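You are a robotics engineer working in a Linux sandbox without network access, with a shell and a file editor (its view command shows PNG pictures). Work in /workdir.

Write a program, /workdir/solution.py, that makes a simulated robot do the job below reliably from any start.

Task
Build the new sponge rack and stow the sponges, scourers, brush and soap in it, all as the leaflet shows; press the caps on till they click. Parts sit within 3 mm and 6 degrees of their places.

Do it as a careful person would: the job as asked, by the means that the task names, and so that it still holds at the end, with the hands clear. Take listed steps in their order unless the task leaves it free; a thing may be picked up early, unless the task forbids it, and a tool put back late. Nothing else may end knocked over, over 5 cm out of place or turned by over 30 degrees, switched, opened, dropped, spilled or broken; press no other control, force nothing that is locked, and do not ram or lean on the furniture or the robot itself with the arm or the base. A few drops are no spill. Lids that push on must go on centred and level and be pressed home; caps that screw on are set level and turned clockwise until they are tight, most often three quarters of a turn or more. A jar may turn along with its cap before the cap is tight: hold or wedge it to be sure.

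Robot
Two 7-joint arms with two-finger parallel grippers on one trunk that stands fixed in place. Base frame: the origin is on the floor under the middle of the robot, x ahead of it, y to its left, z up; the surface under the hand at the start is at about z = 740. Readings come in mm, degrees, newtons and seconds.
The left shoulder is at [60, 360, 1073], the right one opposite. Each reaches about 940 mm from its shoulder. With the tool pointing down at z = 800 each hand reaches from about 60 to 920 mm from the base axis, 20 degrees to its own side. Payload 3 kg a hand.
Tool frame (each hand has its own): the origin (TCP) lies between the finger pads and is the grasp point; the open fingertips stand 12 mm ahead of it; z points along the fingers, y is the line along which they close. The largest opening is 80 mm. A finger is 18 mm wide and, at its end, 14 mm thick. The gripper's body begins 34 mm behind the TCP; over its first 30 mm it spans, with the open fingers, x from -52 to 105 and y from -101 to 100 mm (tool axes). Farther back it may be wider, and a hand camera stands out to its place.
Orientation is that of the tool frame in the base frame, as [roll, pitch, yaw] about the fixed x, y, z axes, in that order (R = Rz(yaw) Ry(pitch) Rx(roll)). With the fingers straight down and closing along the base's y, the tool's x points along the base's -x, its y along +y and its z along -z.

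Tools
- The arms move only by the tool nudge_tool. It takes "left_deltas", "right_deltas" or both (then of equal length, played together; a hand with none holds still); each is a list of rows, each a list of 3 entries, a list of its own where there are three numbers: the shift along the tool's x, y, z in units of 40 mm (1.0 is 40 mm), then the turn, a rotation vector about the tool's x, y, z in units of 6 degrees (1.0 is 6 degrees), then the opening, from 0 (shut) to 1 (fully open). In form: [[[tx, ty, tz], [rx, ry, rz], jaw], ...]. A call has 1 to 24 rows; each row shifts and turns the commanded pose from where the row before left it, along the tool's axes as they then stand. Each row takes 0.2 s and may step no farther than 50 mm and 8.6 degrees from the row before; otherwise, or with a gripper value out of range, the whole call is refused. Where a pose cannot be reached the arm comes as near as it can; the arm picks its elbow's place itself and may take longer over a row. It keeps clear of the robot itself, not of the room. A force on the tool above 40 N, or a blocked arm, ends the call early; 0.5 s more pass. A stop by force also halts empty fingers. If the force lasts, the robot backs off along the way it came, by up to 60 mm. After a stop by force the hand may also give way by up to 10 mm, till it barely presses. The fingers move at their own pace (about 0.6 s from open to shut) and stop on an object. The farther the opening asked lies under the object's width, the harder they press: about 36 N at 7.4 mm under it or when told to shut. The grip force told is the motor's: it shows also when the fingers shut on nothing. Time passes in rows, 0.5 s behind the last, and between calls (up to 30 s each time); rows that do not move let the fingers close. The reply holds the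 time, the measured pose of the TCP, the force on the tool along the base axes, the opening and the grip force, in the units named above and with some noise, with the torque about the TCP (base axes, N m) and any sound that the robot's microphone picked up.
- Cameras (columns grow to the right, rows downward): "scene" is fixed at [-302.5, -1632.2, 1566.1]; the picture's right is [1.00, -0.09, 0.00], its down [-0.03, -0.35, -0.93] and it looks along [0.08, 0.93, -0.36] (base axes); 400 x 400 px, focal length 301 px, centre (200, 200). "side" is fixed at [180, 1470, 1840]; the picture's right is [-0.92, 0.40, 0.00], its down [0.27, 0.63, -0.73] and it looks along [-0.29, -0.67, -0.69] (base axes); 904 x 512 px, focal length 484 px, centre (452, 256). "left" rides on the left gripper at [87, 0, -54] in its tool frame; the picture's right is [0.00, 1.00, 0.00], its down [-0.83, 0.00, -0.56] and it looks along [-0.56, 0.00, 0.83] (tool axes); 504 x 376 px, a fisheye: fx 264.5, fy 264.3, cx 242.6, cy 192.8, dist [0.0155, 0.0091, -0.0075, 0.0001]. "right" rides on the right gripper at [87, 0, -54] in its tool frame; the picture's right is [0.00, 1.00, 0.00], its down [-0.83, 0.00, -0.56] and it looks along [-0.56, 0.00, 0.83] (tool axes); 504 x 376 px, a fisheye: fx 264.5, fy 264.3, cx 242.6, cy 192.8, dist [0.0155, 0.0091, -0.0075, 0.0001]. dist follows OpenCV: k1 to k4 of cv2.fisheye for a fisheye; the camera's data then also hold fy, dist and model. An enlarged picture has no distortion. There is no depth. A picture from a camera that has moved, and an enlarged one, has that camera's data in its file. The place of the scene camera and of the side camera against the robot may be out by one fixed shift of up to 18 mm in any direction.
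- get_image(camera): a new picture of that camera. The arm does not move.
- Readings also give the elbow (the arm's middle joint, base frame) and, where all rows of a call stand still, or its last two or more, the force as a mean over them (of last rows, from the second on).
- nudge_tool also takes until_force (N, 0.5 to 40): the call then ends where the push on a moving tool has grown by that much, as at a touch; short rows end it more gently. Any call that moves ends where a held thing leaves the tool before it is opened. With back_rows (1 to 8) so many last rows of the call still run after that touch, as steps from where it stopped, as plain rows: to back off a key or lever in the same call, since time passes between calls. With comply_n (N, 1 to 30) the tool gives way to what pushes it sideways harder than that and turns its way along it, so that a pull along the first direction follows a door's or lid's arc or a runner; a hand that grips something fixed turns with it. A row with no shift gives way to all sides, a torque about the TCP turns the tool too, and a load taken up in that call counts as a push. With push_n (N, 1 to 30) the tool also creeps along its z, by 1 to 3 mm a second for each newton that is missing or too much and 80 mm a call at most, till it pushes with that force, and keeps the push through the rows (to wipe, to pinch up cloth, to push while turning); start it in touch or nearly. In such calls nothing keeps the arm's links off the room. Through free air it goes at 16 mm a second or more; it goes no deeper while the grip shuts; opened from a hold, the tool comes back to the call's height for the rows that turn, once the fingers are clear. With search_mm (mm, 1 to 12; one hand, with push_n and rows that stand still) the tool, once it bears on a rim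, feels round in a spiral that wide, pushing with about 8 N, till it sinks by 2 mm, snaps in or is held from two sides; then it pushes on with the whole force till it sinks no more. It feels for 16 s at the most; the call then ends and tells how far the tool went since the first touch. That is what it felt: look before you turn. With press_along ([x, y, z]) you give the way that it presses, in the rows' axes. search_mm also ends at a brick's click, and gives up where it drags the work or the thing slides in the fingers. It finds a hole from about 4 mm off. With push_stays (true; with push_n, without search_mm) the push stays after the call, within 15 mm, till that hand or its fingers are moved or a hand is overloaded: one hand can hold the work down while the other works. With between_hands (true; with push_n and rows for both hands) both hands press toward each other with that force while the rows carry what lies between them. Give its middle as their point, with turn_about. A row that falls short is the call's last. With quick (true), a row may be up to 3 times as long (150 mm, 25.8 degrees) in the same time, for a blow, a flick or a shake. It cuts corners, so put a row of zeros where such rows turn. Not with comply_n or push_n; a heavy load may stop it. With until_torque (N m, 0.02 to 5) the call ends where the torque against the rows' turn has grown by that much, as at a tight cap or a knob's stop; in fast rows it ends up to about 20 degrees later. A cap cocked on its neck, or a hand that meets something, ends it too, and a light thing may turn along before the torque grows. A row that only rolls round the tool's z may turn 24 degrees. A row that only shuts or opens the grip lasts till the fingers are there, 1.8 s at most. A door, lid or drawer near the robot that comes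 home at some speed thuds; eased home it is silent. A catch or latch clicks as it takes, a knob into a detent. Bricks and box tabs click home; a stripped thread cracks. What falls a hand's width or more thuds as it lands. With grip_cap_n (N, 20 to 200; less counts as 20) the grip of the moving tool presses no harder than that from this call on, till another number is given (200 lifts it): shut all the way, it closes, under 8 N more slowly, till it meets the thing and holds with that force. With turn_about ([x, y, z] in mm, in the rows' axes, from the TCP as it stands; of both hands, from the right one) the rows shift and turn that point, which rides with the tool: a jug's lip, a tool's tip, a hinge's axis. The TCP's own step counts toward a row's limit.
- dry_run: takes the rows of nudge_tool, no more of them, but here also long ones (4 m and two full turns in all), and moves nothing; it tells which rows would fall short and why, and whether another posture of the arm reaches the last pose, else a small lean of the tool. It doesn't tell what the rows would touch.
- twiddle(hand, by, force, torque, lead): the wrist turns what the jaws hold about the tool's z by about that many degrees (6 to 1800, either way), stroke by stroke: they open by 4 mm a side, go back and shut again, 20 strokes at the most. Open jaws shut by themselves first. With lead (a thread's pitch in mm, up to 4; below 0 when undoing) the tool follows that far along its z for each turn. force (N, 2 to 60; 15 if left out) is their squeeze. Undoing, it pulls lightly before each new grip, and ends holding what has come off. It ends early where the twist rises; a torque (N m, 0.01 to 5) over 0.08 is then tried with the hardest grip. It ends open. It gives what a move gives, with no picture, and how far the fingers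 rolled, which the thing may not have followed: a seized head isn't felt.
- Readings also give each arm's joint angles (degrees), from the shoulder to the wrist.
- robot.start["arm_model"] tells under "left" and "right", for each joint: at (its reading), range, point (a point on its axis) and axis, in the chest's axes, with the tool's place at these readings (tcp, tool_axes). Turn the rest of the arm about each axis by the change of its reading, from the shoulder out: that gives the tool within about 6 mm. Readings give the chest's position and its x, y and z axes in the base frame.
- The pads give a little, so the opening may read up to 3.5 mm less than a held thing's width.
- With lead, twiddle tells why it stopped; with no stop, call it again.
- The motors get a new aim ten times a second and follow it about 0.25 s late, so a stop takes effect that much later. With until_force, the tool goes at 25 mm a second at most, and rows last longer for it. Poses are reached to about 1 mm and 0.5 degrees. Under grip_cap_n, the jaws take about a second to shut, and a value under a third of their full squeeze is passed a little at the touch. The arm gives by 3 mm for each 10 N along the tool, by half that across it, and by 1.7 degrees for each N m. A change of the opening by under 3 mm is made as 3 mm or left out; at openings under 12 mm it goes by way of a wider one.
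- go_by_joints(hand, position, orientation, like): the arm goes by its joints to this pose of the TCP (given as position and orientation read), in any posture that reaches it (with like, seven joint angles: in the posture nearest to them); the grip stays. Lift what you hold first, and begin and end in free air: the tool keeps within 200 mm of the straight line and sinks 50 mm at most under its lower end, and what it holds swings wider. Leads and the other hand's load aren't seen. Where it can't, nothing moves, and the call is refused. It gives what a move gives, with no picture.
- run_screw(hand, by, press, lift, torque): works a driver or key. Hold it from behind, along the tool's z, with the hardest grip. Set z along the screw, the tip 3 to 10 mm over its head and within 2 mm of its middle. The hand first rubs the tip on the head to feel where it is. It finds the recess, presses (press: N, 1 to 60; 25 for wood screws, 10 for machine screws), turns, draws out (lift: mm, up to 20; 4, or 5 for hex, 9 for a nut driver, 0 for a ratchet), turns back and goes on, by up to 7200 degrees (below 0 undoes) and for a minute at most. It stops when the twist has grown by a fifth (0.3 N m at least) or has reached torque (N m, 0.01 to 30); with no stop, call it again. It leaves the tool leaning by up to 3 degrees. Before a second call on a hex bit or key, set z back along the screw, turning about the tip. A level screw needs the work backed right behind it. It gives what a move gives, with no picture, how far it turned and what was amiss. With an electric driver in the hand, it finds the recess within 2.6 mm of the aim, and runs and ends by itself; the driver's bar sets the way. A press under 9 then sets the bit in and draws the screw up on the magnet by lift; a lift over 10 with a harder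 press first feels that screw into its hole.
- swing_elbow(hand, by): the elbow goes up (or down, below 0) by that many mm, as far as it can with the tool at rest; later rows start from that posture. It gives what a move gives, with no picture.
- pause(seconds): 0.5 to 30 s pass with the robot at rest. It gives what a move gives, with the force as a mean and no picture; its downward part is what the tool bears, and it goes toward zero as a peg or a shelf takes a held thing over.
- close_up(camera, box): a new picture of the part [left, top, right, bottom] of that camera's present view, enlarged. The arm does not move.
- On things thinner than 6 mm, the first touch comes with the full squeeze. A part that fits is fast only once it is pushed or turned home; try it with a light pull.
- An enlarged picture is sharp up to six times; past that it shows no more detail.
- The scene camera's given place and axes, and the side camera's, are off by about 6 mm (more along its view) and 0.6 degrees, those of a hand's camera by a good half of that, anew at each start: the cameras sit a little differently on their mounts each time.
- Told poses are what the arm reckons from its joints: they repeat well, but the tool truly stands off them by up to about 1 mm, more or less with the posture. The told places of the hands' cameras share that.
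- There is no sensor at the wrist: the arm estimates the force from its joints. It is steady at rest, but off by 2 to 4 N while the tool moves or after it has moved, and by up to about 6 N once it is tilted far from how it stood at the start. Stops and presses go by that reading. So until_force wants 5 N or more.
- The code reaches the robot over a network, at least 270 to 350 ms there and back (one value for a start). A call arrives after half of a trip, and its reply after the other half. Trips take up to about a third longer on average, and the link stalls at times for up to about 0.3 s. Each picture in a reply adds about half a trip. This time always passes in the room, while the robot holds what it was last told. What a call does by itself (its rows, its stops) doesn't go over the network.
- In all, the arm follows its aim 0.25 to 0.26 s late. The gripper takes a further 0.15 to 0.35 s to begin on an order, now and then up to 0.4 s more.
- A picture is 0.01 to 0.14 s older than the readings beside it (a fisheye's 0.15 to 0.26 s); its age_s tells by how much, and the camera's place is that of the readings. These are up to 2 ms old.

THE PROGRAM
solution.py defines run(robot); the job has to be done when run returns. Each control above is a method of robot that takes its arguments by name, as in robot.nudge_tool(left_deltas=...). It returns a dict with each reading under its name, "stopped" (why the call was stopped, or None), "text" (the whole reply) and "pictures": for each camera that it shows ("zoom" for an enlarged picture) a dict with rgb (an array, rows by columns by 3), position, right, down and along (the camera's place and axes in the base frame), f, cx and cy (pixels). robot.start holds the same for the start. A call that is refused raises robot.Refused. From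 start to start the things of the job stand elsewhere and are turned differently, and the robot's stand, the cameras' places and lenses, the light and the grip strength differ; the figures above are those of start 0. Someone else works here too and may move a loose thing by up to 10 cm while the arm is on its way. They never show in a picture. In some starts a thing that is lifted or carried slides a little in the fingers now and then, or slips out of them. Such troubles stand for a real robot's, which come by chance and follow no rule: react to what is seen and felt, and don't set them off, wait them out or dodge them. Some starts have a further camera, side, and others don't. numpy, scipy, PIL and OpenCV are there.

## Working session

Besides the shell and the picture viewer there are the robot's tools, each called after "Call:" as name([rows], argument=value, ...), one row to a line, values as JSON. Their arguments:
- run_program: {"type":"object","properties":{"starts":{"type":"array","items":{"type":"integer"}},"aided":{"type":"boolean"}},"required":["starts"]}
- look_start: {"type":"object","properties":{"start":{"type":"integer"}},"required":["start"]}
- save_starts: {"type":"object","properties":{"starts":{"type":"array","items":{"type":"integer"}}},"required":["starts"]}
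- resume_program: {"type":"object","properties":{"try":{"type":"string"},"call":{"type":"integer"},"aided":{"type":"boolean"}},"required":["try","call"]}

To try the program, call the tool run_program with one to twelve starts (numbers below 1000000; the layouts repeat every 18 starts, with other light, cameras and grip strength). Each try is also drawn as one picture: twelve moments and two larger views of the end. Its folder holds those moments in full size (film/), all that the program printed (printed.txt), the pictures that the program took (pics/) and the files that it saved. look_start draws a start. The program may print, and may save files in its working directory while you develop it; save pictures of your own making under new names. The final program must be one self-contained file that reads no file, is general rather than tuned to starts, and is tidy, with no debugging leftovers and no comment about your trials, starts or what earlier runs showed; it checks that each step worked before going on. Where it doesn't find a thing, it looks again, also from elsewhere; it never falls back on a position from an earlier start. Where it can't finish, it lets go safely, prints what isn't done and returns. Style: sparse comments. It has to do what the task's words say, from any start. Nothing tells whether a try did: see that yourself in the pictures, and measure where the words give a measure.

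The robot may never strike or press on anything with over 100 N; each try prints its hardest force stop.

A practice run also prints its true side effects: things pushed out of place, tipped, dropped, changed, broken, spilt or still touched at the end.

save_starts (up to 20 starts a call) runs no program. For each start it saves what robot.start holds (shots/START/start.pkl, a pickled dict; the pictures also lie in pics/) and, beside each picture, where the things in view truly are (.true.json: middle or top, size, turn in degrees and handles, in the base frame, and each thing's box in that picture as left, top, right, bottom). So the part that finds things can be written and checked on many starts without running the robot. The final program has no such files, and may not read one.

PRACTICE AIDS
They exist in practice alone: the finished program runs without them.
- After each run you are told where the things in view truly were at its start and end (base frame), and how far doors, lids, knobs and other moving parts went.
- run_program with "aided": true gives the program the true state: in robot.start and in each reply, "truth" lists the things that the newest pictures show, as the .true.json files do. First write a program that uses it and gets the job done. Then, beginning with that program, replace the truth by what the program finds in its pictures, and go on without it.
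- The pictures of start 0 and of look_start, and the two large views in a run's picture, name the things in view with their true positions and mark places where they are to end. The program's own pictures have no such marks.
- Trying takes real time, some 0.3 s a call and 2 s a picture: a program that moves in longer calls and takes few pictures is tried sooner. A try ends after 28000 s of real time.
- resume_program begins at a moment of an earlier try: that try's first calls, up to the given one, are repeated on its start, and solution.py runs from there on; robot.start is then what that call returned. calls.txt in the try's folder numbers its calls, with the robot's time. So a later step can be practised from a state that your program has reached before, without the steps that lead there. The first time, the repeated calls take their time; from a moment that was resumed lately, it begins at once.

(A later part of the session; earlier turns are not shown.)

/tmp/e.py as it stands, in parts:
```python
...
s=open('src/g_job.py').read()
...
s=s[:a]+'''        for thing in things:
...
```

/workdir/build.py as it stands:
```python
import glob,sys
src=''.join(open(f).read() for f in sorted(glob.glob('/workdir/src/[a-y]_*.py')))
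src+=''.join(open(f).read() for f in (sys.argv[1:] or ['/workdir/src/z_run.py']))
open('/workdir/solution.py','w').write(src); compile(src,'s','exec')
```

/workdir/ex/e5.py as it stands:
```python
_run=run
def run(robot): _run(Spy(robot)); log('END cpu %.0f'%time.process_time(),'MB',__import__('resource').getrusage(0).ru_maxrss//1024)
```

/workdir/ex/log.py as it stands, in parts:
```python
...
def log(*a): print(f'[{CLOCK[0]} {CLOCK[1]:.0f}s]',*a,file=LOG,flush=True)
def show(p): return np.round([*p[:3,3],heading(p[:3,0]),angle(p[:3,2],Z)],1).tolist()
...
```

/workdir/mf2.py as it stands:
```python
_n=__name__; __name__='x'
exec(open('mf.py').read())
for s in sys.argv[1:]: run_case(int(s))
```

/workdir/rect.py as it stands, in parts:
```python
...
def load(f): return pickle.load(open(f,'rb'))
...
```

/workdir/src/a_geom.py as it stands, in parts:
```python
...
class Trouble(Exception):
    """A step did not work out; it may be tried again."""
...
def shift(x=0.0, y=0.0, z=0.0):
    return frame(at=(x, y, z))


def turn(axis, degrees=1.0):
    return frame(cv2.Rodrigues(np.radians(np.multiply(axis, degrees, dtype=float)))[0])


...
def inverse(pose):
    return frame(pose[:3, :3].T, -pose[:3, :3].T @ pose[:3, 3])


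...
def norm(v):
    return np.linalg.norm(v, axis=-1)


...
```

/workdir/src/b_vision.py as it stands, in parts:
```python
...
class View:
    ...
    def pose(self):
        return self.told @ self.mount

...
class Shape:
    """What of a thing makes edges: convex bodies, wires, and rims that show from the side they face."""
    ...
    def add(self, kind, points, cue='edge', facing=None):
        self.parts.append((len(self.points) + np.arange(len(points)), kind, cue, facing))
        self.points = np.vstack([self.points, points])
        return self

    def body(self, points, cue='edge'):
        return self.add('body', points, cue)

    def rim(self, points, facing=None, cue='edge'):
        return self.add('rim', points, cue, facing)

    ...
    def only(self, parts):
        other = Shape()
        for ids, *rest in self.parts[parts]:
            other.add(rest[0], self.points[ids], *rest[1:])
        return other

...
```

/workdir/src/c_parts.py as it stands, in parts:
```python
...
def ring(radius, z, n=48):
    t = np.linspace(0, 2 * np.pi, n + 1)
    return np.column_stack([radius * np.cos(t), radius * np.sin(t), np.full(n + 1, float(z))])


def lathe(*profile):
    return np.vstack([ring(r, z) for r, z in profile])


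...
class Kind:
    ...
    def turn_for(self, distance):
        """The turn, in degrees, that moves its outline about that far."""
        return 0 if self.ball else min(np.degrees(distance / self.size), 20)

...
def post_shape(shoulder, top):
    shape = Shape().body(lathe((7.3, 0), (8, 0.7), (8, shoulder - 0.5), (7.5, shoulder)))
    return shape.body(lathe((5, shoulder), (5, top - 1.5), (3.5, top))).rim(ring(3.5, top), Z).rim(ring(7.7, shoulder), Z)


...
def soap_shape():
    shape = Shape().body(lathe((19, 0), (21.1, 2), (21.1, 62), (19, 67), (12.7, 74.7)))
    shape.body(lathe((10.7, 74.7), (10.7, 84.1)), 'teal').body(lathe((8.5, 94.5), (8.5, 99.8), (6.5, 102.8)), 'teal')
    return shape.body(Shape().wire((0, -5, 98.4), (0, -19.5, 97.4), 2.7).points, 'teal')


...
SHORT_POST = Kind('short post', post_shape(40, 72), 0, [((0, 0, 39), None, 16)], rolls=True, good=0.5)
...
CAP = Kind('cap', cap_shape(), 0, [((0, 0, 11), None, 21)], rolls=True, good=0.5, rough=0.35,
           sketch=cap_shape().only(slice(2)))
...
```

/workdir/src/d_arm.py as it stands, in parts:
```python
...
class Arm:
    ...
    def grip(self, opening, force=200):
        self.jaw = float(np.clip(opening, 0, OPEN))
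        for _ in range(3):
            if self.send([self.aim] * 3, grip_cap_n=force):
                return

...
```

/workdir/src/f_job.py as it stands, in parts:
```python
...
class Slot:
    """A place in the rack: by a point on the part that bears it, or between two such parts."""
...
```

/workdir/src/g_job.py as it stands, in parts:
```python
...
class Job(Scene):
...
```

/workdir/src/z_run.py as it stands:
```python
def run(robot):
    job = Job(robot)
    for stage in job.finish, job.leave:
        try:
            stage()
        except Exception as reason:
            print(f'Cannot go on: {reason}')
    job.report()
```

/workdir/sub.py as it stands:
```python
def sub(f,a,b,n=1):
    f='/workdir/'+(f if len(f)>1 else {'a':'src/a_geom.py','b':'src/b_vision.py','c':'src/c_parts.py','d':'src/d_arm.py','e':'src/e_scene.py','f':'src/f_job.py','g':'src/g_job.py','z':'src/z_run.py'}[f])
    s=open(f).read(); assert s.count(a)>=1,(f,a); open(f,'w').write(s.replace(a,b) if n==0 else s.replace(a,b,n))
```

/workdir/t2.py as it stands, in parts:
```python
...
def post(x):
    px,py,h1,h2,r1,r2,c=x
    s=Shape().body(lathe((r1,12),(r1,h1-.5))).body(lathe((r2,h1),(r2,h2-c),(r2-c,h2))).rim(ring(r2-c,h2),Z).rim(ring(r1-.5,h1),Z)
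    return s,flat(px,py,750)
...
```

View /workdir/v/c.png

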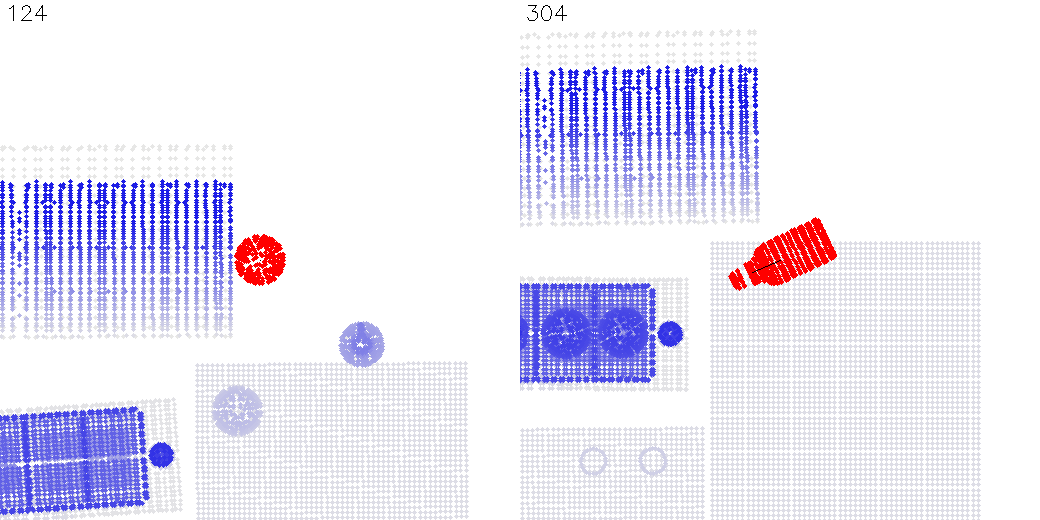

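```bash
cd /workdir && cat > p.py <<'EOF'
from sub import sub
sub('f', '''    ends = [(23 * Z, None, 16), (10 * Z, None, 16), ((kind.high[2] - 11) * Z, None, 10)] * (kind in POSTS and bool(lying))
    for rank, (point, way, width) in enumerate([*kind.holds, *ends]):
''', '''    for rank, (point, way, width) in (*enumerate(kind.holds), *enumerate(kind.ends if lying else (), 4)):
''')
sub('f', "cost = (12 if ends else 4) * rank + 0.6", "cost = 4 * rank + 0.6")
sub('c', "    soft: bool = False ", "    ends: tuple = ()            # further holds for when it lies on its side\n    soft: bool = False ")
sub('c', '''def post_shape(shoulder, top):
    shape = Shape().body(lathe((7.3, 0), (8, 0.7), (8, shoulder - 0.5), (7.5, shoulder)))
    return shape.body(lathe((5, shoulder), (5, top - 1.5), (3.5, top))).rim(ring(3.5, top), Z).rim(ring(7.7, shoulder), Z)
''', '''def post(name, shoulder, top, hold):
    shape = Shape().body(lathe((7.3, 0), (8, 0.7), (8, shoulder - 0.5), (7.5, shoulder)))
    shape.body(lathe((5, shoulder), (5, top - 1.5), (3.5, top))).rim(ring(3.5, top), Z).rim(ring(7.7, shoulder), Z)
    ends = [((0, 0, z), None, width) for z, width in ((23, 16), (10, 16), (top - 11, 10))]
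    return Kind(f'{name} post', shape, 0, [((0, 0, hold), None, 16)], ends, rolls=True, good=0.5)
''')
sub('c', '''SHORT_POST = Kind('short post', post_shape(40, 72), 0, [((0, 0, 39), None, 16)], rolls=True, good=0.5)
TALL_POST = Kind('tall post', post_shape(84, 108), 0, [((0, 0, 76), None, 16)], rolls=True, good=0.5)
POSTS = SHORT_POST, TALL_POST
''', '''POSTS = SHORT_POST, TALL_POST = post('short', 40, 72, 39), post('tall', 84, 108, 76)
''')
sub('c', "            sketch=soap_shape().only(slice(1, None)))", "            ends=[((0, 0, 25), None, 42)], sketch=soap_shape().only(slice(1, None)))")
sub('f', "Slot(TALL_POST, [post], 0, 61, 18) for post in short", "Slot(TALL_POST, [below], 0, 61, 18) for below in short")
sub('f', "Slot(CAP, [post], 0, 159, 10) for post in tall", "Slot(CAP, [below], 0, 159, 10) for below in tall")
sub('g', "swung, post = kind.turn_for(3)", "swung, slim = kind.turn_for(3)")
sub('g', "0 if post else swung / 3", "0 if slim else swung / 3")
sub('g', "if post and touched", "if slim and touched")
sub('g', "swung and not post and", "swung and not slim and")
EOF
python p.py; grep -n "\bpost\b" src/*.py | cut -c1-160
export OMP_NUM_THREADS=1 OPENBLAS_NUM_THREADS=1 W=100; (K=brush,soap,sponge python mf2.py 304 > v/mf0.txt 2>&1; python mf2.py 10 20 >> v/mf0.txt 2>&1 ) & python mf2.py 0 2 8 502 517 518 > v/mf1.txt 2>&1; wait; cat v/mf0.txt v/mf1.txt | cut -c1-420
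```

```text
src/c_parts.py:109:def post(name, shoulder, top, hold):
src/c_parts.py:113:    return Kind(f'{name} post', shape, 0, [((0, 0, hold), None, 16)], ends, rolls=True, good=0.5)
src/c_parts.py:163:POSTS = SHORT_POST, TALL_POST = post('short', 40, 72, 39), post('tall', 84, 108, 76)
src/g_job.py:153:        swung, slim = kind.turn_for(3), kind in POSTS    # a post's lean hardly shows, and only a touch causes one
304 ok 028_start61/state947.pkl soap [671.4, -140.2, 771.1, -154.5, 90.0] 48s soap right DETOUR slant 30->30 open +8 room 8.4/12.8 part +6 grip [0.0, 9.0, 24.0]
10 ok 028_start61/state236.pkl short post [503.9, 208.7, 748.0, -14.3, 90.0] 35s short post left DETOUR slant 15->15 open +8 room 1.5/7.9 part +6 grip [1.0, 14.0, 36.0]
20 ok 028_start62/state276.pkl short post [358.8, 266.0, 758.0, 35.2, 90.0] 33s short post left DETOUR slant 30->30 open +4 room 0.2/2.6 part +6 grip [0.0, 9.0, 24.0]
0 ok 027_start32/state263.pkl short post [519.9, 93.5, 758.0, -86.0, 90.0] 90s short post left DETOUR slant 0->0 open +8 room 2.7/3.4 part +6 grip [0.0, 6.0, 10.0]
2 ok 026_start25/state288.pkl short post [423.8, 55.6, 758.0, 113.1, 90.0] 7s 
8 ok 028_start56/state282.pkl short post [470.9, 228.1, 758.0, -66.2, 90.0] 69s short post left DETOUR slant 15->15 open +8 room 2.8/3.2 part +6 grip [1.0, 8.0, 36.0]
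502 ok 026_start28/state240.pkl short post [356.7, 313.0, 758.0, -36.0, 90.0] 113s short post right DETOUR slant 0->0 open +8 room 3.4/3.5 part +6 grip [0.0, 6.0, 10.0]
517 ok 028_start54/state265.pkl short post [444.4, 212.3, 758.0, -151.1, 90.0] 32s short post left DETOUR slant 15->15 open +8 room 2.6/3.5 part +6 grip [0.0, 8.0, 62.0]
518 ok 027_start60/state238.pkl short post [380.2, 154.2, 758.0, -134.9, 90.0] 25s short post right DETOUR slant 15->15 open +8 room 3.2/3.4 part +6 grip [0.0, 8.0, 62.0]
```

```bash
cd /workdir && cat ex/inj.py; python build.py ex/log.py src/z_run.py ex/e5.py
```

```text
import zlib
_job_init=Job.__init__; INJ={}
def _init(s,robot):
    _job_init(s,robot); rng=INJ['rng']=np.random.default_rng(zlib.crc32(str(robot.start['left_position']).encode())); INJ['job']=s
    pool=[SHORT_POST,TALL_POST,SHORT_POST,TALL_POST,SPONGE_BASKET,BRUSH_BASKET,PAN]
    INJ['todo']=[pool[rng.integers(len(pool))],[YELLOW,RED,GREEN,BLUE][rng.integers(4)],[CAP,BRUSH,SOAP,SCOURER][rng.integers(4)]]
    log('INJECT plan',[k.name for k in INJ['todo']])
Job.__init__=_init
_go=Arm.go
def go(s,*poses,**k):
    h=INJ['job'].hold
    if h and h.thing.kind in INJ['todo'] and len(poses)>3:
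        INJ['todo'].remove(h.thing.kind)
        n=int(len(poses)*INJ['rng'].uniform(0,.6))
        if n: _go(s,*poses[:n],**k)
        jaw=s.jaw; log('INJECT drop',h.thing.kind.name,show(s.pose@inverse(h.way.grip)))
        s.grip(h.way.width+10); s.grip(jaw,20)
        raise Trouble('injected drop')
    return _go(s,*poses,**k)
Arm.go=go
```

```bash
cd /workdir && python -c "
import json; print(json.load(open('runs/029_start104/pics/000_left.json')))" ; python - <<'EOF'
import json
p=json.load(open('/workdir/runs/029_start104/pics/000_left.json'))['position']
open('/workdir/ex/inj2.py','w').write('''

import zlib
_job_init=Job.__init__; INJ={}
def _init(s,robot):
    _job_init(s,robot); INJ['rng']=np.random.default_rng(zlib.crc32(str(robot.start['left_position']).encode())); INJ['job']=s
    INJ['done']=set(s.stock) if norm(np.subtract(robot.start['pictures']['left']['position'],%r))<1 else set()
    s.steps=s.steps[:2]; s.slots=sum(s.steps,[])
Job.__init__=_init
_go=Arm.go
def go(s,*poses,**k):
    h=INJ['job'].hold
    if h and h.thing.kind is SHORT_POST and h.thing not in INJ['done'] and len(poses)>3:
        INJ['done'].add(h.thing)
        _go(s,shift(*turn(Z,INJ['rng'].uniform(0,360))[:3,0]*INJ['rng'].uniform(11,17))@s.aim)
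        jaw=s.jaw; log('INJECT drop',h.thing.kind.name,show(s.pose@inverse(h.way.grip)))
        s.grip(h.way.width+30); s.grip(jaw,20)
        raise Trouble('injected drop')
    return _go(s,*poses,**k)
Arm.go=go
'''%p)
EOF
python build.py ex/log.py src/z_run.py ex/e5.py ex/inj2.py
```

```text
{'position': [503.6, 339.7, 1048.2], 'right': [0.0002, 1.0, 0.0004], 'down': [0.8271, -0.0004, 0.562], 'along': [0.562, 0.0002, -0.8271], 'f': 264.5, 'cx': 242.6, 'cy': 192.8, 'fy': 264.3, 'dist': [0.0155, 0.0091, -0.0075, 0.0001], 'model': 'fisheye', 'age_s': 0.169}
```

Call:
run_program(starts=[104,67,68,69,70,71], aided=true)

```text
start 104: the program ran to its end; ended at 821 s after 322 calls; force stops 0; side effects: none; picture: runs/030_start104/film.png
truly, at the start (base frame, mm): rack base middle [579.0, 149.0, 753.0], turned -89.0 degrees; drip pan middle [355.0, 200.0, 758.0], turned -91.0 degrees; sponge basket middle [429.0, 401.0, 765.0], turned 172.0 degrees; brush basket middle [498.0, 533.0, 765.0], turned -3.0 degrees; short post middle [463.0, 201.0, 786.0], turned -88.0 degrees; tall post middle [461.0, 261.0, 804.0], turned -88.0 degrees; short post middle [466.0, 111.0, 786.0], turned -88.0 degrees; tall post middle [468.0, 51.0, 804.0], turned -88.0 degrees; yellow dish sponge middle [450.0, -100.0, 764.0], turned -87.0 degrees; green dish sponge middle [526.0, -220.0, 764.0], turned -150.0 degrees; red dish sponge middle [389.0, -299.0, 761.0], turned -117.0 degrees; blue dish sponge middle [540.0, -100.0, 761.0], turned -93.0 degrees; soap dispenser middle [703.0, -195.0, 791.0], turned 113.0 degrees; pot brush middle [329.0, -196.0, 774.0], turned -148.0 degrees; wire scourer middle [627.0, -121.0, 767.0], turned 102.0 degrees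; wire scourer middle [700.0, -97.0, 757.0], turned 7.0 degrees
truly, at the end (base frame, mm): rack base middle [579.0, 149.0, 753.0], turned -89.0 degrees; drip pan middle [579.0, 148.0, 755.0], turned -88.0 degrees; sponge basket middle [429.0, 401.0, 765.0], turned 172.0 degrees; brush basket middle [498.0, 533.0, 765.0], turned -3.0 degrees; short post middle [575.0, 283.0, 783.0], turned -86.0 degrees; tall post middle [461.0, 261.0, 804.0], turned -88.0 degrees; short post middle [582.0, 16.0, 783.0], turned -83.0 degrees; tall post middle [468.0, 51.0, 804.0], turned -88.0 degrees; yellow dish sponge middle [450.0, -100.0, 764.0], turned -87.0 degrees; green dish sponge middle [526.0, -220.0, 764.0], turned -150.0 degrees; red dish sponge middle [389.0, -299.0, 761.0], turned -117.0 degrees; blue dish sponge middle [540.0, -100.0, 761.0], turned -93.0 degrees; soap dispenser middle [703.0, -195.0, 791.0], turned 113.0 degrees; pot brush middle [329.0, -196.0, 774.0], turned -148.0 degrees; wire scourer middle [627.0, -121.0, 767.0], turned 102.0 degrees; wire scourer middle [700.0, -97.0, 757.0], turned 7.0 degrees
The rack is built and filled.

start 67: the program ran to its end; ended at 1216 s after 483 calls; force stops 0; side effects: none; picture: runs/030_start67/film.png
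truly, at the start (base frame, mm): rack base middle [630.0, 113.0, 753.0], turned -89.0 degrees; drip pan middle [433.0, 109.0, 758.0], turned -92.0 degrees; sponge basket middle [570.0, 348.0, 765.0], turned 0.0 degrees; brush basket middle [596.0, 538.0, 765.0], turned 36.0 degrees; short post middle [508.0, 152.0, 786.0], turned -92.0 degrees; tall post middle [510.0, 212.0, 804.0], turned -92.0 degrees; short post middle [505.0, 62.0, 786.0], turned -92.0 degrees; tall post middle [503.0, 2.0, 804.0], turned -92.0 degrees; yellow dish sponge middle [475.0, -172.0, 764.0], turned 159.0 degrees; green dish sponge middle [590.0, -270.0, 764.0], turned -92.0 degrees; red dish sponge middle [435.0, -274.0, 762.0], turned -174.0 degrees; blue dish sponge middle [590.0, -150.0, 761.0], turned -93.0 degrees; soap dispenser middle [743.0, -153.0, 791.0], turned 120.0 degrees; pot brush middle [376.0, -202.0, 773.0], turned 150.0 degrees; wire scourer middle [672.0, -226.0, 767.0], turned -94.0 degrees; wire scourer middle [750.0, -300.0, 757.0], turned 147.0 degrees
truly, at the end (base frame, mm): rack base middle [630.0, 113.0, 753.0], turned -89.0 degrees; drip pan middle [630.0, 112.0, 755.0], turned 92.0 degrees; sponge basket middle [570.0, 348.0, 765.0], turned 0.0 degrees; brush basket middle [596.0, 538.0, 765.0], turned 36.0 degrees; short post middle [627.0, 247.0, 783.0], turned -143.0 degrees; tall post middle [510.0, 212.0, 804.0], turned -92.0 degrees; short post middle [632.0, -21.0, 783.0], turned -93.0 degrees; tall post middle [503.0, 2.0, 804.0], turned -92.0 degrees; yellow dish sponge middle [475.0, -172.0, 764.0], turned 159.0 degrees; green dish sponge middle [590.0, -270.0, 764.0], turned -92.0 degrees; red dish sponge middle [435.0, -274.0, 762.0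], turned -174.0 degrees; blue dish sponge middle [590.0, -150.0, 761.0], turned -93.0 degrees; soap dispenser middle [743.0, -153.0, 791.0], turned 120.0 degrees; pot brush middle [376.0, -202.0, 773.0], turned 150.0 degrees; wire scourer middle [672.0, -226.0, 767.0], turned -94.0 degrees; wire scourer middle [750.0, -300.0, 757.0], turned 147.0 degrees
injected drop; trying again
injected drop; trying again
The rack is built and filled.

start 68: the program ran to its end; ended at 1483 s after 536 calls; force stops 1, the hardest at 40 N; side effects: none; picture: runs/030_start68/film.png
truly, at the start (base frame, mm): rack base middle [579.0, 149.0, 753.0], turned -89.0 degrees; drip pan middle [355.0, 200.0, 758.0], turned -91.0 degrees; sponge basket middle [429.0, 401.0, 765.0], turned 172.0 degrees; brush basket middle [498.0, 533.0, 765.0], turned -3.0 degrees; short post middle [463.0, 201.0, 786.0], turned -88.0 degrees; tall post middle [461.0, 261.0, 804.0], turned -88.0 degrees; short post middle [466.0, 111.0, 786.0], turned -88.0 degrees; tall post middle [468.0, 51.0, 804.0], turned -88.0 degrees; yellow dish sponge middle [450.0, -100.0, 764.0], turned -87.0 degrees; green dish sponge middle [526.0, -220.0, 764.0], turned -150.0 degrees; red dish sponge middle [389.0, -299.0, 761.0], turned -117.0 degrees; blue dish sponge middle [540.0, -100.0, 761.0], turned -93.0 degrees; soap dispenser middle [703.0, -195.0, 791.0], turned 113.0 degrees; pot brush middle [329.0, -196.0, 774.0], turned -148.0 degrees; wire scourer middle [627.0, -121.0, 767.0], turned 102.0 degrees; wire scourer middle [700.0, -97.0, 757.0], turned 7.0 degrees
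truly, at the end (base frame, mm): rack base middle [579.0, 149.0, 753.0], turned -89.0 degrees; drip pan middle [580.0, 150.0, 755.0], turned -89.0 degrees; sponge basket middle [429.0, 401.0, 765.0], turned 172.0 degrees; brush basket middle [498.0, 533.0, 765.0], turned -3.0 degrees; short post middle [384.0, 224.0, 758.0], turned -108.0 degrees; tall post middle [370.0, 159.0, 804.0], turned -92.0 degrees; short post middle [583.0, 15.0, 783.0], turned 54.0 degrees; tall post middle [468.0, 51.0, 804.0], turned -88.0 degrees; yellow dish sponge middle [450.0, -100.0, 764.0], turned -87.0 degrees; green dish sponge middle [526.0, -220.0, 764.0], turned -150.0 degrees; red dish sponge middle [389.0, -299.0, 761.0], turned -117.0 degrees; blue dish sponge middle [540.0, -100.0, 761.0], turned -93.0 degrees; soap dispenser middle [703.0, -195.0, 791.0], turned 113.0 degrees; pot brush middle [329.0, -196.0, 774.0], turned -148.0 degrees; wire scourer middle [627.0, -121.0, 767.0], turned 102.0 degrees; wire scourer middle [700.0, -97.0, 757.0], turned 7.0 degrees
injected drop; trying again
no hand can bring the short post to its place; trying again
injected drop; trying again
no hand can bring the short post to its place; trying again
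no hand can bring the short post to its place; trying again
Cannot go on: the short post will not go into its place
Not done: the short post is not in the rack

start 69: the program ran to its end; ended at 2255 s after 986 calls; force stops 0; side effects: none; picture: runs/030_start69/film.png
truly, at the start (base frame, mm): rack base middle [579.0, 160.0, 753.0], turned -93.0 degrees; drip pan middle [376.0, 192.0, 758.0], turned 95.0 degrees; sponge basket middle [505.0, 393.0, 765.0], turned 0.0 degrees; brush basket middle [539.0, 588.0, 764.0], turned -169.0 degrees; short post middle [453.0, 203.0, 786.0], turned -90.0 degrees; tall post middle [453.0, 263.0, 804.0], turned -90.0 degrees; short post middle [452.0, 113.0, 786.0], turned -90.0 degrees; tall post middle [452.0, 53.0, 804.0], turned -90.0 degrees; yellow dish sponge middle [414.0, -135.0, 764.0], turned 52.0 degrees; green dish sponge middle [540.0, -220.0, 764.0], turned -92.0 degrees; red dish sponge middle [460.0, -276.0, 762.0], turned -96.0 degrees; blue dish sponge middle [540.0, -100.0, 761.0], turned -93.0 degrees; soap dispenser middle [629.0, -189.0, 801.0], turned 1.0 degrees; pot brush middle [650.0, -258.0, 778.0], turned 38.0 degrees; wire scourer middle [717.0, -150.0, 757.0], turned -152.0 degrees; wire scourer middle [626.0, -121.0, 767.0], turned 107.0 degrees
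truly, at the end (base frame, mm): rack base middle [579.0, 160.0, 753.0], turned -93.0 degrees; drip pan middle [580.0, 161.0, 755.0], turned -93.0 degrees; sponge basket middle [505.0, 393.0, 765.0], turned 0.0 degrees; brush basket middle [539.0, 588.0, 764.0], turned -169.0 degrees; short post middle [586.0, 294.0, 783.0], turned 144.0 degrees; tall post middle [453.0, 263.0, 804.0], turned -90.0 degrees; short post middle [572.0, 27.0, 783.0], turned -91.0 degrees; tall post middle [452.0, 53.0, 804.0], turned -90.0 degrees; yellow dish sponge middle [414.0, -135.0, 764.0], turned 52.0 degrees; green dish sponge middle [540.0, -220.0, 764.0], turned -92.0 degrees; red dish sponge middle [460.0, -276.0, 762.0], turned -96.0 degrees; blue dish sponge middle [540.0, -100.0, 761.0], turned -93.0 degrees; soap dispenser middle [629.0, -189.0, 801.0], turned 1.0 degrees; pot brush middle [650.0, -258.0, 778.0], turned 38.0 degrees; wire scourer middle [717.0, -150.0, 757.0], turned -152.0 degrees; wire scourer middle [626.0, -121.0, 767.0], turned 107.0 degrees
the left arm was stopped: stopped in row 5 (left hand): the held thing left the tool; the commanded pose is now the measured one; trying again
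injected drop; trying again
injected drop; trying again
the short post is not between the fingers; trying again
The rack is built and filled.

start 70: the program ran to its end; ended at 2326 s after 756 calls; force stops 0; side effects: none; picture: runs/030_start70/film.png
truly, at the start (base frame, mm): rack base middle [519.0, 92.0, 753.0], turned -89.0 degrees; drip pan middle [332.0, 100.0, 758.0], turned -90.0 degrees; sponge basket middle [444.0, 349.0, 765.0], turned 5.0 degrees; brush basket middle [429.0, 504.0, 765.0], turned 0.0 degrees; short post middle [406.0, 145.0, 786.0], turned -90.0 degrees; tall post middle [406.0, 205.0, 804.0], turned -90.0 degrees; short post middle [406.0, 55.0, 786.0], turned -90.0 degrees; tall post middle [406.0, -5.0, 804.0], turned -90.0 degrees; yellow dish sponge middle [359.0, -180.0, 764.0], turned -176.0 degrees; green dish sponge middle [492.0, -361.0, 761.0], turned -123.0 degrees; red dish sponge middle [400.0, -270.0, 762.0], turned -88.0 degrees; blue dish sponge middle [480.0, -193.0, 761.0], turned 98.0 degrees; soap dispenser middle [684.0, -294.0, 760.0], turned 90.0 degrees; pot brush middle [277.0, -275.0, 773.0], turned 12.0 degrees; wire scourer middle [577.0, -125.0, 767.0], turned -90.0 degrees; wire scourer middle [646.0, -215.0, 757.0], turned -73.0 degrees
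truly, at the end (base frame, mm): rack base middle [519.0, 92.0, 753.0], turned -89.0 degrees; drip pan middle [520.0, 94.0, 755.0], turned -89.0 degrees; sponge basket middle [444.0, 349.0, 765.0], turned 5.0 degrees; brush basket middle [429.0, 504.0, 765.0], turned 0.0 degrees; short post middle [523.0, 179.0, 759.0], turned -113.0 degrees; tall post middle [316.0, 176.0, 804.0], turned -90.0 degrees; short post middle [521.0, -42.0, 783.0], turned -83.0 degrees; tall post middle [406.0, -5.0, 804.0], turned -90.0 degrees; yellow dish sponge middle [359.0, -180.0, 764.0], turned -176.0 degrees; green dish sponge middle [492.0, -361.0, 761.0], turned -123.0 degrees; red dish sponge middle [400.0, -270.0, 762.0], turned -88.0 degrees; blue dish sponge middle [480.0, -193.0, 761.0], turned 98.0 degrees; soap dispenser middle [684.0, -294.0, 760.0], turned 90.0 degrees; pot brush middle [277.0, -275.0, 773.0], turned 12.0 degrees; wire scourer middle [577.0, -125.0, 767.0], turned -90.0 degrees; wire scourer middle [646.0, -215.0, 757.0], turned -73.0 degrees
injected drop; trying again
the fingers do not get down to the short post; trying again
the fingers do not get down to the short post; trying again
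the fingers do not get down to the short post; trying again
the fingers do not get down to the short post; trying again
the fingers do not get down to the short post; trying again
injected drop; trying again
the fingers do not get down to the short post; trying again
the fingers do not get down to the short post; trying again
the fingers do not get down to the short post; trying again
the fingers do not get down to the short post; trying again
the fingers do not get down to the short post; trying again
Cannot go on: the short post will not go into its place
Not done: the short post is not in the rack

start 71: the program ran to its end; ended at 1499 s after 596 calls; force stops 0; side effects: none; picture: runs/030_start71/film.png
truly, at the start (base frame, mm): rack base middle [527.0, 107.0, 753.0], turned -92.0 degrees; drip pan middle [315.0, 101.0, 758.0], turned -90.0 degrees; sponge basket middle [434.0, 373.0, 765.0], turned 3.0 degrees; brush basket middle [449.0, 530.0, 765.0], turned -164.0 degrees; short post middle [389.0, 146.0, 786.0], turned -90.0 degrees; tall post middle [389.0, 206.0, 804.0], turned -90.0 degrees; short post middle [389.0, 56.0, 786.0], turned -90.0 degrees; tall post middle [389.0, -4.0, 804.0], turned -90.0 degrees; yellow dish sponge middle [402.0, -145.0, 764.0], turned -86.0 degrees; green dish sponge middle [498.0, -302.0, 764.0], turned -63.0 degrees; red dish sponge middle [403.0, -265.0, 762.0], turned -87.0 degrees; blue dish sponge middle [492.0, -143.0, 761.0], turned -92.0 degrees; soap dispenser middle [581.0, -292.0, 801.0], turned -89.0 degrees; pot brush middle [312.0, -272.0, 778.0], turned -79.0 degrees; wire scourer middle [583.0, -87.0, 767.0], turned 99.0 degrees; wire scourer middle [605.0, -197.0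, 767.0], turned -80.0 degrees
truly, at the end (base frame, mm): rack base middle [527.0, 107.0, 753.0], turned -92.0 degrees; drip pan middle [527.0, 107.0, 755.0], turned 89.0 degrees; sponge basket middle [434.0, 373.0, 765.0], turned 3.0 degrees; brush basket middle [449.0, 530.0, 765.0], turned -164.0 degrees; short post middle [530.0, 241.0, 783.0], turned -78.0 degrees; tall post middle [389.0, 206.0, 804.0], turned -90.0 degrees; short post middle [523.0, -27.0, 783.0], turned -11.0 degrees; tall post middle [389.0, -4.0, 804.0], turned -90.0 degrees; yellow dish sponge middle [402.0, -145.0, 764.0], turned -86.0 degrees; green dish sponge middle [498.0, -302.0, 764.0], turned -63.0 degrees; red dish sponge middle [403.0, -265.0, 762.0], turned -87.0 degrees; blue dish sponge middle [492.0, -143.0, 761.0], turned -92.0 degrees; soap dispenser middle [581.0, -292.0, 801.0], turned -89.0 degrees; pot brush middle [312.0, -272.0, 778.0], turned -79.0 degrees; wire scourer middle [583.0, -87.0, 767.0], turned 99.0 degrees; wire scourer middle [605.0, -197.0, 767.0], turned -80.0 degrees
the left arm stands badly for carrying the drip pan; trying again
the left arm stands badly for carrying the drip pan; trying again
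the left arm stands badly for carrying the drip pan; trying again
injected drop; trying again
injected drop; trying again
the left arm stands badly for carrying the short post; trying again
The rack is built and filled.
```

```bash
cd /workdir; cat lg.sh; sed -n '/INJECT drop/,$p' runs/030_start68/log.txt | grep -v "refine\|glance" | cut -c1-210 | head -70
```

```text
#!/bin/bash
# lg.sh RUN [pattern]
f=$(ls -d /workdir/runs/$1 | tail -1)/log.txt
sed -E 's/^\[([0-9]*) [0-9]*s\] */\1 /; s/np\.float64//g; s/, /,/g; s/\.0([],])/\1/g' $f | grep -E "${2:-.}" | cut -c1-${3:-170}
[265 703s] INJECT drop short post [451.4, 202.9, 794.1, -0.5, 0.1]
[267 708s] TROUBLE in advance injected drop
[269 712s] SEARCH short post
[281 721s]  cand short post [[458.6, 199.9, 747.6, 1.6, 13.1], [346.2, 232.4, 746.2, 0.3, 5.0], [388.7, 220.7, 747.8, 0.2, 5.7]] 1s
[294 753s]  cand short post [[448.9, 257.0, 759.2, 112.6, 97.0], [398.2, 359.2, 752.3, -86.7, 87.3], [419.4, 212.4, 751.4, -108.1, 86.8]] 1s
[304 784s]  fit short post 0.53 [-0.0, -0.0, 0.0] [0.0, -0.0, -0.0] f110
[304 784s]  fit short post 0.45 [0.0, -0.1, -0.0] [0.0, -0.0, -0.0] f111
[304 784s]  fit short post 0.16 [-0.0, -0.1, 0.0] [0.0, -0.0, -0.0] f112
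[304 784s]  fit short post 0.22 [0.0, 0.0, 0.0] [0.0, -0.0, -0.0] f113
[304 784s]  fit short post 0.33 [0.0, 0.0, 0.0] [0.0, -0.0, -0.0] f114
[304 784s]  fit short post 0.35 [0.0, -0.2, 0.0] [0.0, -0.0, -0.0] f115
[304 784s]  fit short post 0.58 [0.0, -0.0, -0.0] [0.0, -0.0, -0.0] f116
[304 784s]  fit short post 0.30 [0.0, -0.0, -0.0] [0.0, -0.0, -0.0] f117
[304 784s]  fit short post 0.38 [0.0, 0.0, 0.0] [0.0, -0.0, -0.0] f118
[304 784s]  fit short post 0.30 [-0.0, -0.1, -0.0] [0.0, -0.0, -0.0] f119
[304 784s]  fit short post 0.52 [0.0, -0.1, -0.0] [0.0, -0.0, -0.0] f120
[304 784s]  fit short post 0.32 [-0.0, 0.0, 0.0] [0.0, -0.0, -0.0] f121
[304 784s] == advance short post 1
[306 789s]  fit sponge basket 0.79 [0.2, 0.1, 0.1] [-0.0, -0.0, -0.0] f122
[306 789s]  fit brush basket 0.86 [0.2, 0.2, 0.1] [0.0, -0.0, -0.1] f123
[306 789s]  fit tall post 0.99 [0.3, 0.0, 0.0] [-0.0, 0.0, 0.0] f124
[306 789s]  fit short post 0.39 [0.1, -0.1, -0.0] [-0.0, -0.0, -0.0] f125
[306 789s]  fit short post 0.99 [0.2, -0.1, 0.0] [-0.0, -0.0, 0.0] f126
[306 789s] plan tall post left DETOUR slant 0->0 yaw -14->-15 grip [0.0, 0.0, 79.0] open 36 22 goal [370.6, 159.5, 750.0, 0.0, 0.0] 8.5s
[314 818s]  fit tall post 0.66 [-0.0, 0.0, -0.0] [-0.0, 0.0, -0.0] f129
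[314 818s]  fit tall post 0.30 [0.0, 0.0, 0.0] [-0.0, 0.0, -0.0] f130
[314 818s]  fit tall post 0.42 [-0.1, -0.1, 0.0] [-0.0, 0.0, -0.0] f131
[314 818s]  fit tall post 0.25 [-0.0, -0.0, -0.0] [-0.0, 0.0, -0.0] f132
[314 818s]  fit tall post 0.22 [0.1, 0.0, 0.0] [-0.0, 0.0, -0.0] f133
[314 818s]  fit tall post 0.31 [-0.1, -0.2, 0.0] [-0.0, 0.0, -0.0] f134
[314 818s]  fit tall post 0.74 [0.0, -0.0, 0.0] [-0.0, 0.0, -0.0] f135
[314 818s]  fit tall post 0.26 [-0.0, 0.0, 0.0] [-0.0, 0.0, -0.0] f136
[314 818s]  fit tall post 0.44 [0.0, -0.1, -0.0] [-0.0, 0.0, -0.0] f137
[314 818s]  fit tall post 0.20 [-0.0, 0.0, 0.0] [-0.0, 0.0, -0.0] f138
[314 818s]  fit tall post 0.21 [0.0, 0.0, 0.0] [-0.0, 0.0, -0.0] f139
[314 818s]  fit tall post 0.19 [0.1, -0.0, 0.0] [-0.0, 0.0, -0.0] f140
[314 818s] plan tall post left DETOUR slant 0->0 yaw -14->-15 grip [0.0, 0.0, 79.0] open 36 22 goal [370.6, 159.5, 750.0, 0.0, 0.0] 8.3s
[321 841s]  fit tall post 0.74 [0.1, 0.3, 0.0] [-0.0, 0.0, 0.0] f143
[325 849s] picked width 15.8 18.5
[326 849s]   TRUE tall post in tool [1.1, -0.1, 23.5] est [1.0, 0.0, 24.3] -90.0 0
[326 849s]  grip tall post [0.73] best 0.73 [-0.0, -0.1, -0.1] [-0.1, 0.0, 0.0] f144
[328 852s]   TRUE tall post in tool [1.5, -0.0, 23.5] est [1.0, 0.0, 24.3] -91.0 0
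[328 852s]  grip tall post [0.82] best 0.82 [0.0, -0.0, -0.3] [-0.0, -0.1, 0.0] f145
[331 857s] release [-0.8  2.1 -2.6] width 15.8 thing [370.5, 159.5, 749.6, -0.4, 0.1]
[335 864s] == advance drip pan 1
[340 876s] SITS drip pan [1.0, 0.5] 0.2 0.1
[340 876s] == advance short post 2
[342 881s]  fit sponge basket 0.80 [0.3, 0.3, 0.4] [0.0, 0.0, 0.0] f147
[342 881s]  fit brush basket 0.84 [0.2, 0.4, 0.7] [-0.0, 0.0, 0.0] f148
[342 881s]  fit tall post 0.89 [0.4, -0.2, -0.0] [-0.0, 0.0, 0.0] f149
[342 881s]  fit short post 0.42 [-0.0, -0.0, -0.0] [-0.0, 0.0, -0.0] f150
[342 881s]  fit short post 0.96 [0.4, -0.3, 0.1] [-0.0, -0.0, 0.0] f151
[342 881s] NO plan 7s
[352 920s]  fit short post 0.59 [-0.0, -0.0, 0.0] [-0.0, -0.0, 0.0] f154
[352 920s]  fit short post 0.29 [-0.0, 0.0, -0.0] [-0.0, -0.0, 0.0] f155
[352 920s]  fit short post 0.43 [0.0, -0.1, -0.0] [-0.0, -0.0, 0.0] f156
[352 920s]  fit short post 0.33 [-0.0, -0.0, -0.0] [-0.0, -0.0, 0.0] f157
[352 920s]  fit short post 0.42 [0.0, -0.1, -0.0] [-0.0, -0.0, 0.0] f158
[352 920s]  fit short post 0.34 [-0.0, 0.0, 0.0] [-0.0, -0.0, 0.0] f159
[352 920s]  fit short post 0.68 [0.0, 0.0, 0.0] [-0.0, -0.0, 0.0] f160
[352 920s]  fit short post 0.41 [0.0, -0.1, -0.0] [-0.0, -0.0, 0.0] f161
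[352 920s]  fit short post 0.39 [-0.0, -0.0, -0.0] [-0.0, -0.0, 0.0] f162
[352 920s]  fit short post 0.44 [-0.0, -0.0, -0.0] [-0.0, -0.0, 0.0] f163
[352 920s]  fit short post 0.40 [0.0, 0.1, 0.0] [-0.0, -0.0, 0.0] f164
[352 920s]  fit short post 0.31 [0.0, 0.1, 0.0] [-0.0, -0.0, 0.0] f165
[352 920s] NO plan 7s
[352 920s] TROUBLE in advance no hand can bring the short post to its place
[352 920s] == advance short post 0
[354 932s]  fit sponge basket 0.76 [-0.1, -0.5, 0.4] [0.0, 0.0, 0.1] f166
[354 932s]  fit tall post 0.91 [0.1, -0.1, 0.0] [0.0, 0.0, -0.0] f167
```

```bash
cd /workdir && sed -n '/INJECT drop/,$p' runs/030_start70/log.txt | grep "plan\|TROUB\|INJECT\|SEARCH\|push\|force\|DETOUR" | cut -c1-230 | head -80
```

```text
[262 672s] INJECT drop short post [419.2, 148.5, 793.3, 1.1, 0.3]
[264 676s] TROUBLE in advance injected drop
[266 680s] SEARCH short post
[329 839s] plan short post left DETOUR slant 15->21 yaw -203->-180 grip [-0.0, 10.0, 38.0] open 20 22 goal [281.0, 175.0, 758.0, 90.0, 90.0] 17.1s
[337 877s] plan short post left DETOUR slant 15->21 yaw -203->-180 grip [-0.0, 10.0, 38.0] open 20 22 goal [281.0, 175.0, 758.0, 90.0, 90.0] 15.3s
[343 909s]    left in row 12 (left hand): the force on the tool changed by as much as was a  [525.3, 175.1, 776.9] [-0.7, 0.2, 2.2] 19.8
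[343 909s] TROUBLE in pick the fingers do not get down to the short post
[357 943s] plan short post right DETOUR slant 30->30 yaw -203->-180 grip [-0.0, 11.0, 38.0] open 20 22 goal [281.0, 175.0, 758.0, 90.0, 90.0] 12.5s
[371 995s] plan short post right DETOUR slant 15->75 yaw -203->-173 grip [1.0, 8.0, 40.0] open 20 22 goal [317.0, 175.0, 750.0, 105.0, 0.0] 3.7s
[378 1018s]    right in row 12 (right hand): the force on the tool changed by as much as was   [528.7, 174.1, 773.3] [-0.3, -0.3, 4.0] 19.8
[378 1018s] TROUBLE in pick the fingers do not get down to the short post
[391 1051s] plan short post left DETOUR slant 15->75 yaw -203->-158 grip [1.0, 8.0, 40.0] open 20 22 goal [317.0, 175.0, 750.0, 120.0, 0.0] 4.1s
[399 1073s] plan short post left DETOUR slant 15->75 yaw -203->-157 grip [1.0, 5.0, 40.0] open 20 22 goal [317.0, 175.0, 750.0, 120.0, 0.0] 13.4s
[406 1106s]    left in row 11 (left hand): the force on the tool changed by as much as was a  [527.0, 176.6, 774.9] [-0.9, -0.5, -0.2] 19.5
[406 1106s] TROUBLE in pick the fingers do not get down to the short post
[415 1126s] plan short post left DETOUR slant 15->75 yaw -203->-157 grip [1.0, 5.0, 40.0] open 20 22 goal [317.0, 175.0, 750.0, 120.0, 0.0] 13.2s
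[423 1159s] plan short post left DETOUR slant 15->75 yaw -203->-157 grip [1.0, 5.0, 40.0] open 20 22 goal [317.0, 175.0, 750.0, 120.0, 0.0] 14.2s
[430 1195s]    left in row 12 (left hand): the force on the tool changed by as much as was a  [527.3, 176.7, 774.8] [-0.2, 0.1, 1.7] 20.2
[430 1195s] TROUBLE in pick the fingers do not get down to the short post
[439 1215s] plan short post right DETOUR slant 0->90 yaw -203->-173 grip [1.0, 8.0, 61.0] open 18 16 goal [317.0, 175.0, 750.0, 105.0, 0.0] 12.1s
[450 1262s] plan short post right DETOUR slant 0->90 yaw -203->-172 grip [1.0, 8.0, 61.0] open 18 16 goal [317.0, 175.0, 750.0, 105.0, 0.0] 14.7s
[458 1297s]    right in row 12 (right hand): the force on the tool changed by as much as was   [545.6, 168.0, 775.2] [2.0, -0.7, 2.0] 17.6
[458 1297s] TROUBLE in pick the fingers do not get down to the short post
[471 1333s] plan short post right  slant 0->0 yaw 44->46 grip [0.0, 0.0, 42.0] open 36 22 goal [521.5, -43.4, 745.3, 0.8, 0.0] 0.2s
[484 1370s] plan short post right  slant 0->0 yaw 45->46 grip [0.0, 0.0, 42.0] open 29 22 goal [521.7, -42.9, 746.0, 0.9, 0.0] 0.2s
[497 1393s] INJECT drop short post [401.0, 68.4, 792.7, -0.5, 0.1]
[499 1399s] TROUBLE in advance injected drop
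[501 1403s] SEARCH short post
[534 1481s] plan short post left  slant 0->0 yaw -44->-44 grip [0.0, 0.0, 42.0] open 36 22 goal [521.7, -42.9, 746.0, 0.9, 0.0] 0.2s
[542 1501s] plan short post left  slant 0->0 yaw -44->-44 grip [0.0, 0.0, 42.0] open 36 22 goal [521.9, -42.4, 746.8, 1.1, 0.0] 0.2s
[584 1598s] plan short post right DETOUR slant 15->15 yaw -203->-180 grip [4.0, 7.0, 38.0] open 20 22 goal [281.0, 175.0, 758.0, 90.0, 90.0] 21.4s
[596 1655s] plan short post right DETOUR slant 15->15 yaw -203->-180 grip [4.0, 7.0, 38.0] open 20 22 goal [281.0, 175.0, 758.0, 90.0, 90.0] 21.1s
[604 1697s]    right in row 12 (right hand): the force on the tool changed by as much as was   [524.8, 178.5, 777.0] [0.6, -0.8, 1.3] 20.8
[604 1697s] TROUBLE in pick the fingers do not get down to the short post
[618 1730s] plan tall post left DETOUR slant 15->15 yaw -29->-30 grip [1.0, -0.0, 79.0] open 36 22 goal [317.0, 175.0, 750.0, 0.0, 0.0] 6.3s
[628 1766s] plan tall post left DETOUR slant 15->15 yaw -29->-30 grip [1.0, -0.0, 79.0] open 36 22 goal [317.0, 175.0, 750.0, 0.0, 0.0] 5.8s
[656 1822s] plan short post left DETOUR slant 0->90 yaw -203->-191 grip [1.0, 3.0, 61.0] open 14 16 goal [317.0, 85.0, 750.0, 105.0, 0.0] 54.1s
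[665 1878s] plan short post left DETOUR slant 0->90 yaw -203->-188 grip [0.0, 3.0, 61.0] open 14 16 goal [317.0, 85.0, 750.0, 90.0, 0.0] 61.8s
[672 1927s]    left in row 10 (left hand): the force on the tool changed by as much as was a  [545.7, 167.9, 775.2] [-0.4, 0.1, 1.4] 13.8
[672 1927s] TROUBLE in pick the fingers do not get down to the short post
[678 1940s] plan short post right DETOUR slant 15->75 yaw -203->-188 grip [1.0, 5.0, 40.0] open 20 22 goal [317.0, 85.0, 750.0, 90.0, 0.0] 60.9s
[690 2004s] plan short post right DETOUR slant 15->75 yaw -203->-184 grip [-1.0, 5.0, 40.0] open 24 22 goal [317.0, 85.0, 750.0, 75.0, 0.0] 53.3s
[696 2051s]    right in row 12 (right hand): the force on the tool changed by as much as was   [527.9, 176.6, 775.7] [-0.1, 0.1, 3.3] 24.0
[696 2051s] TROUBLE in pick the fingers do not get down to the short post
[706 2077s] plan short post left DETOUR slant 30->30 yaw -23->-180 grip [-2.0, 11.0, 62.0] open 14 16 goal [353.0, 85.0, 758.0, -90.0, 90.0] 19.1s
[718 2135s] plan short post left DETOUR slant 0->90 yaw -203->-184 grip [-1.0, 3.0, 61.0] open 14 16 goal [317.0, 85.0, 750.0, 75.0, 0.0] 56.0s
[725 2184s]    left in row 10 (left hand): the force on the tool changed by as much as was a  [545.3, 168.8, 775.2] [-0.1, 0.6, 1.8] 14.4
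[725 2184s] TROUBLE in pick the fingers do not get down to the short post
[731 2197s] plan short post right DETOUR slant 15->75 yaw -203->-185 grip [-1.0, 5.0, 40.0] open 20 22 goal [317.0, 85.0, 750.0, 75.0, 0.0] 54.2s
[744 2262s] plan short post right DETOUR slant 15->75 yaw -203->-185 grip [-1.0, 5.0, 40.0] open 20 22 goal [317.0, 85.0, 750.0, 75.0, 0.0] 55.8s
[750 2308s]    right in row 12 (right hand): the force on the tool changed by as much as was   [526.5, 176.8, 774.4] [-0.6, 0.4, 3.3] 20.5
[750 2308s] TROUBLE in pick the fingers do not get down to the short post
[750 2308s] TROUBLE in finish the short post will not go into its place
```

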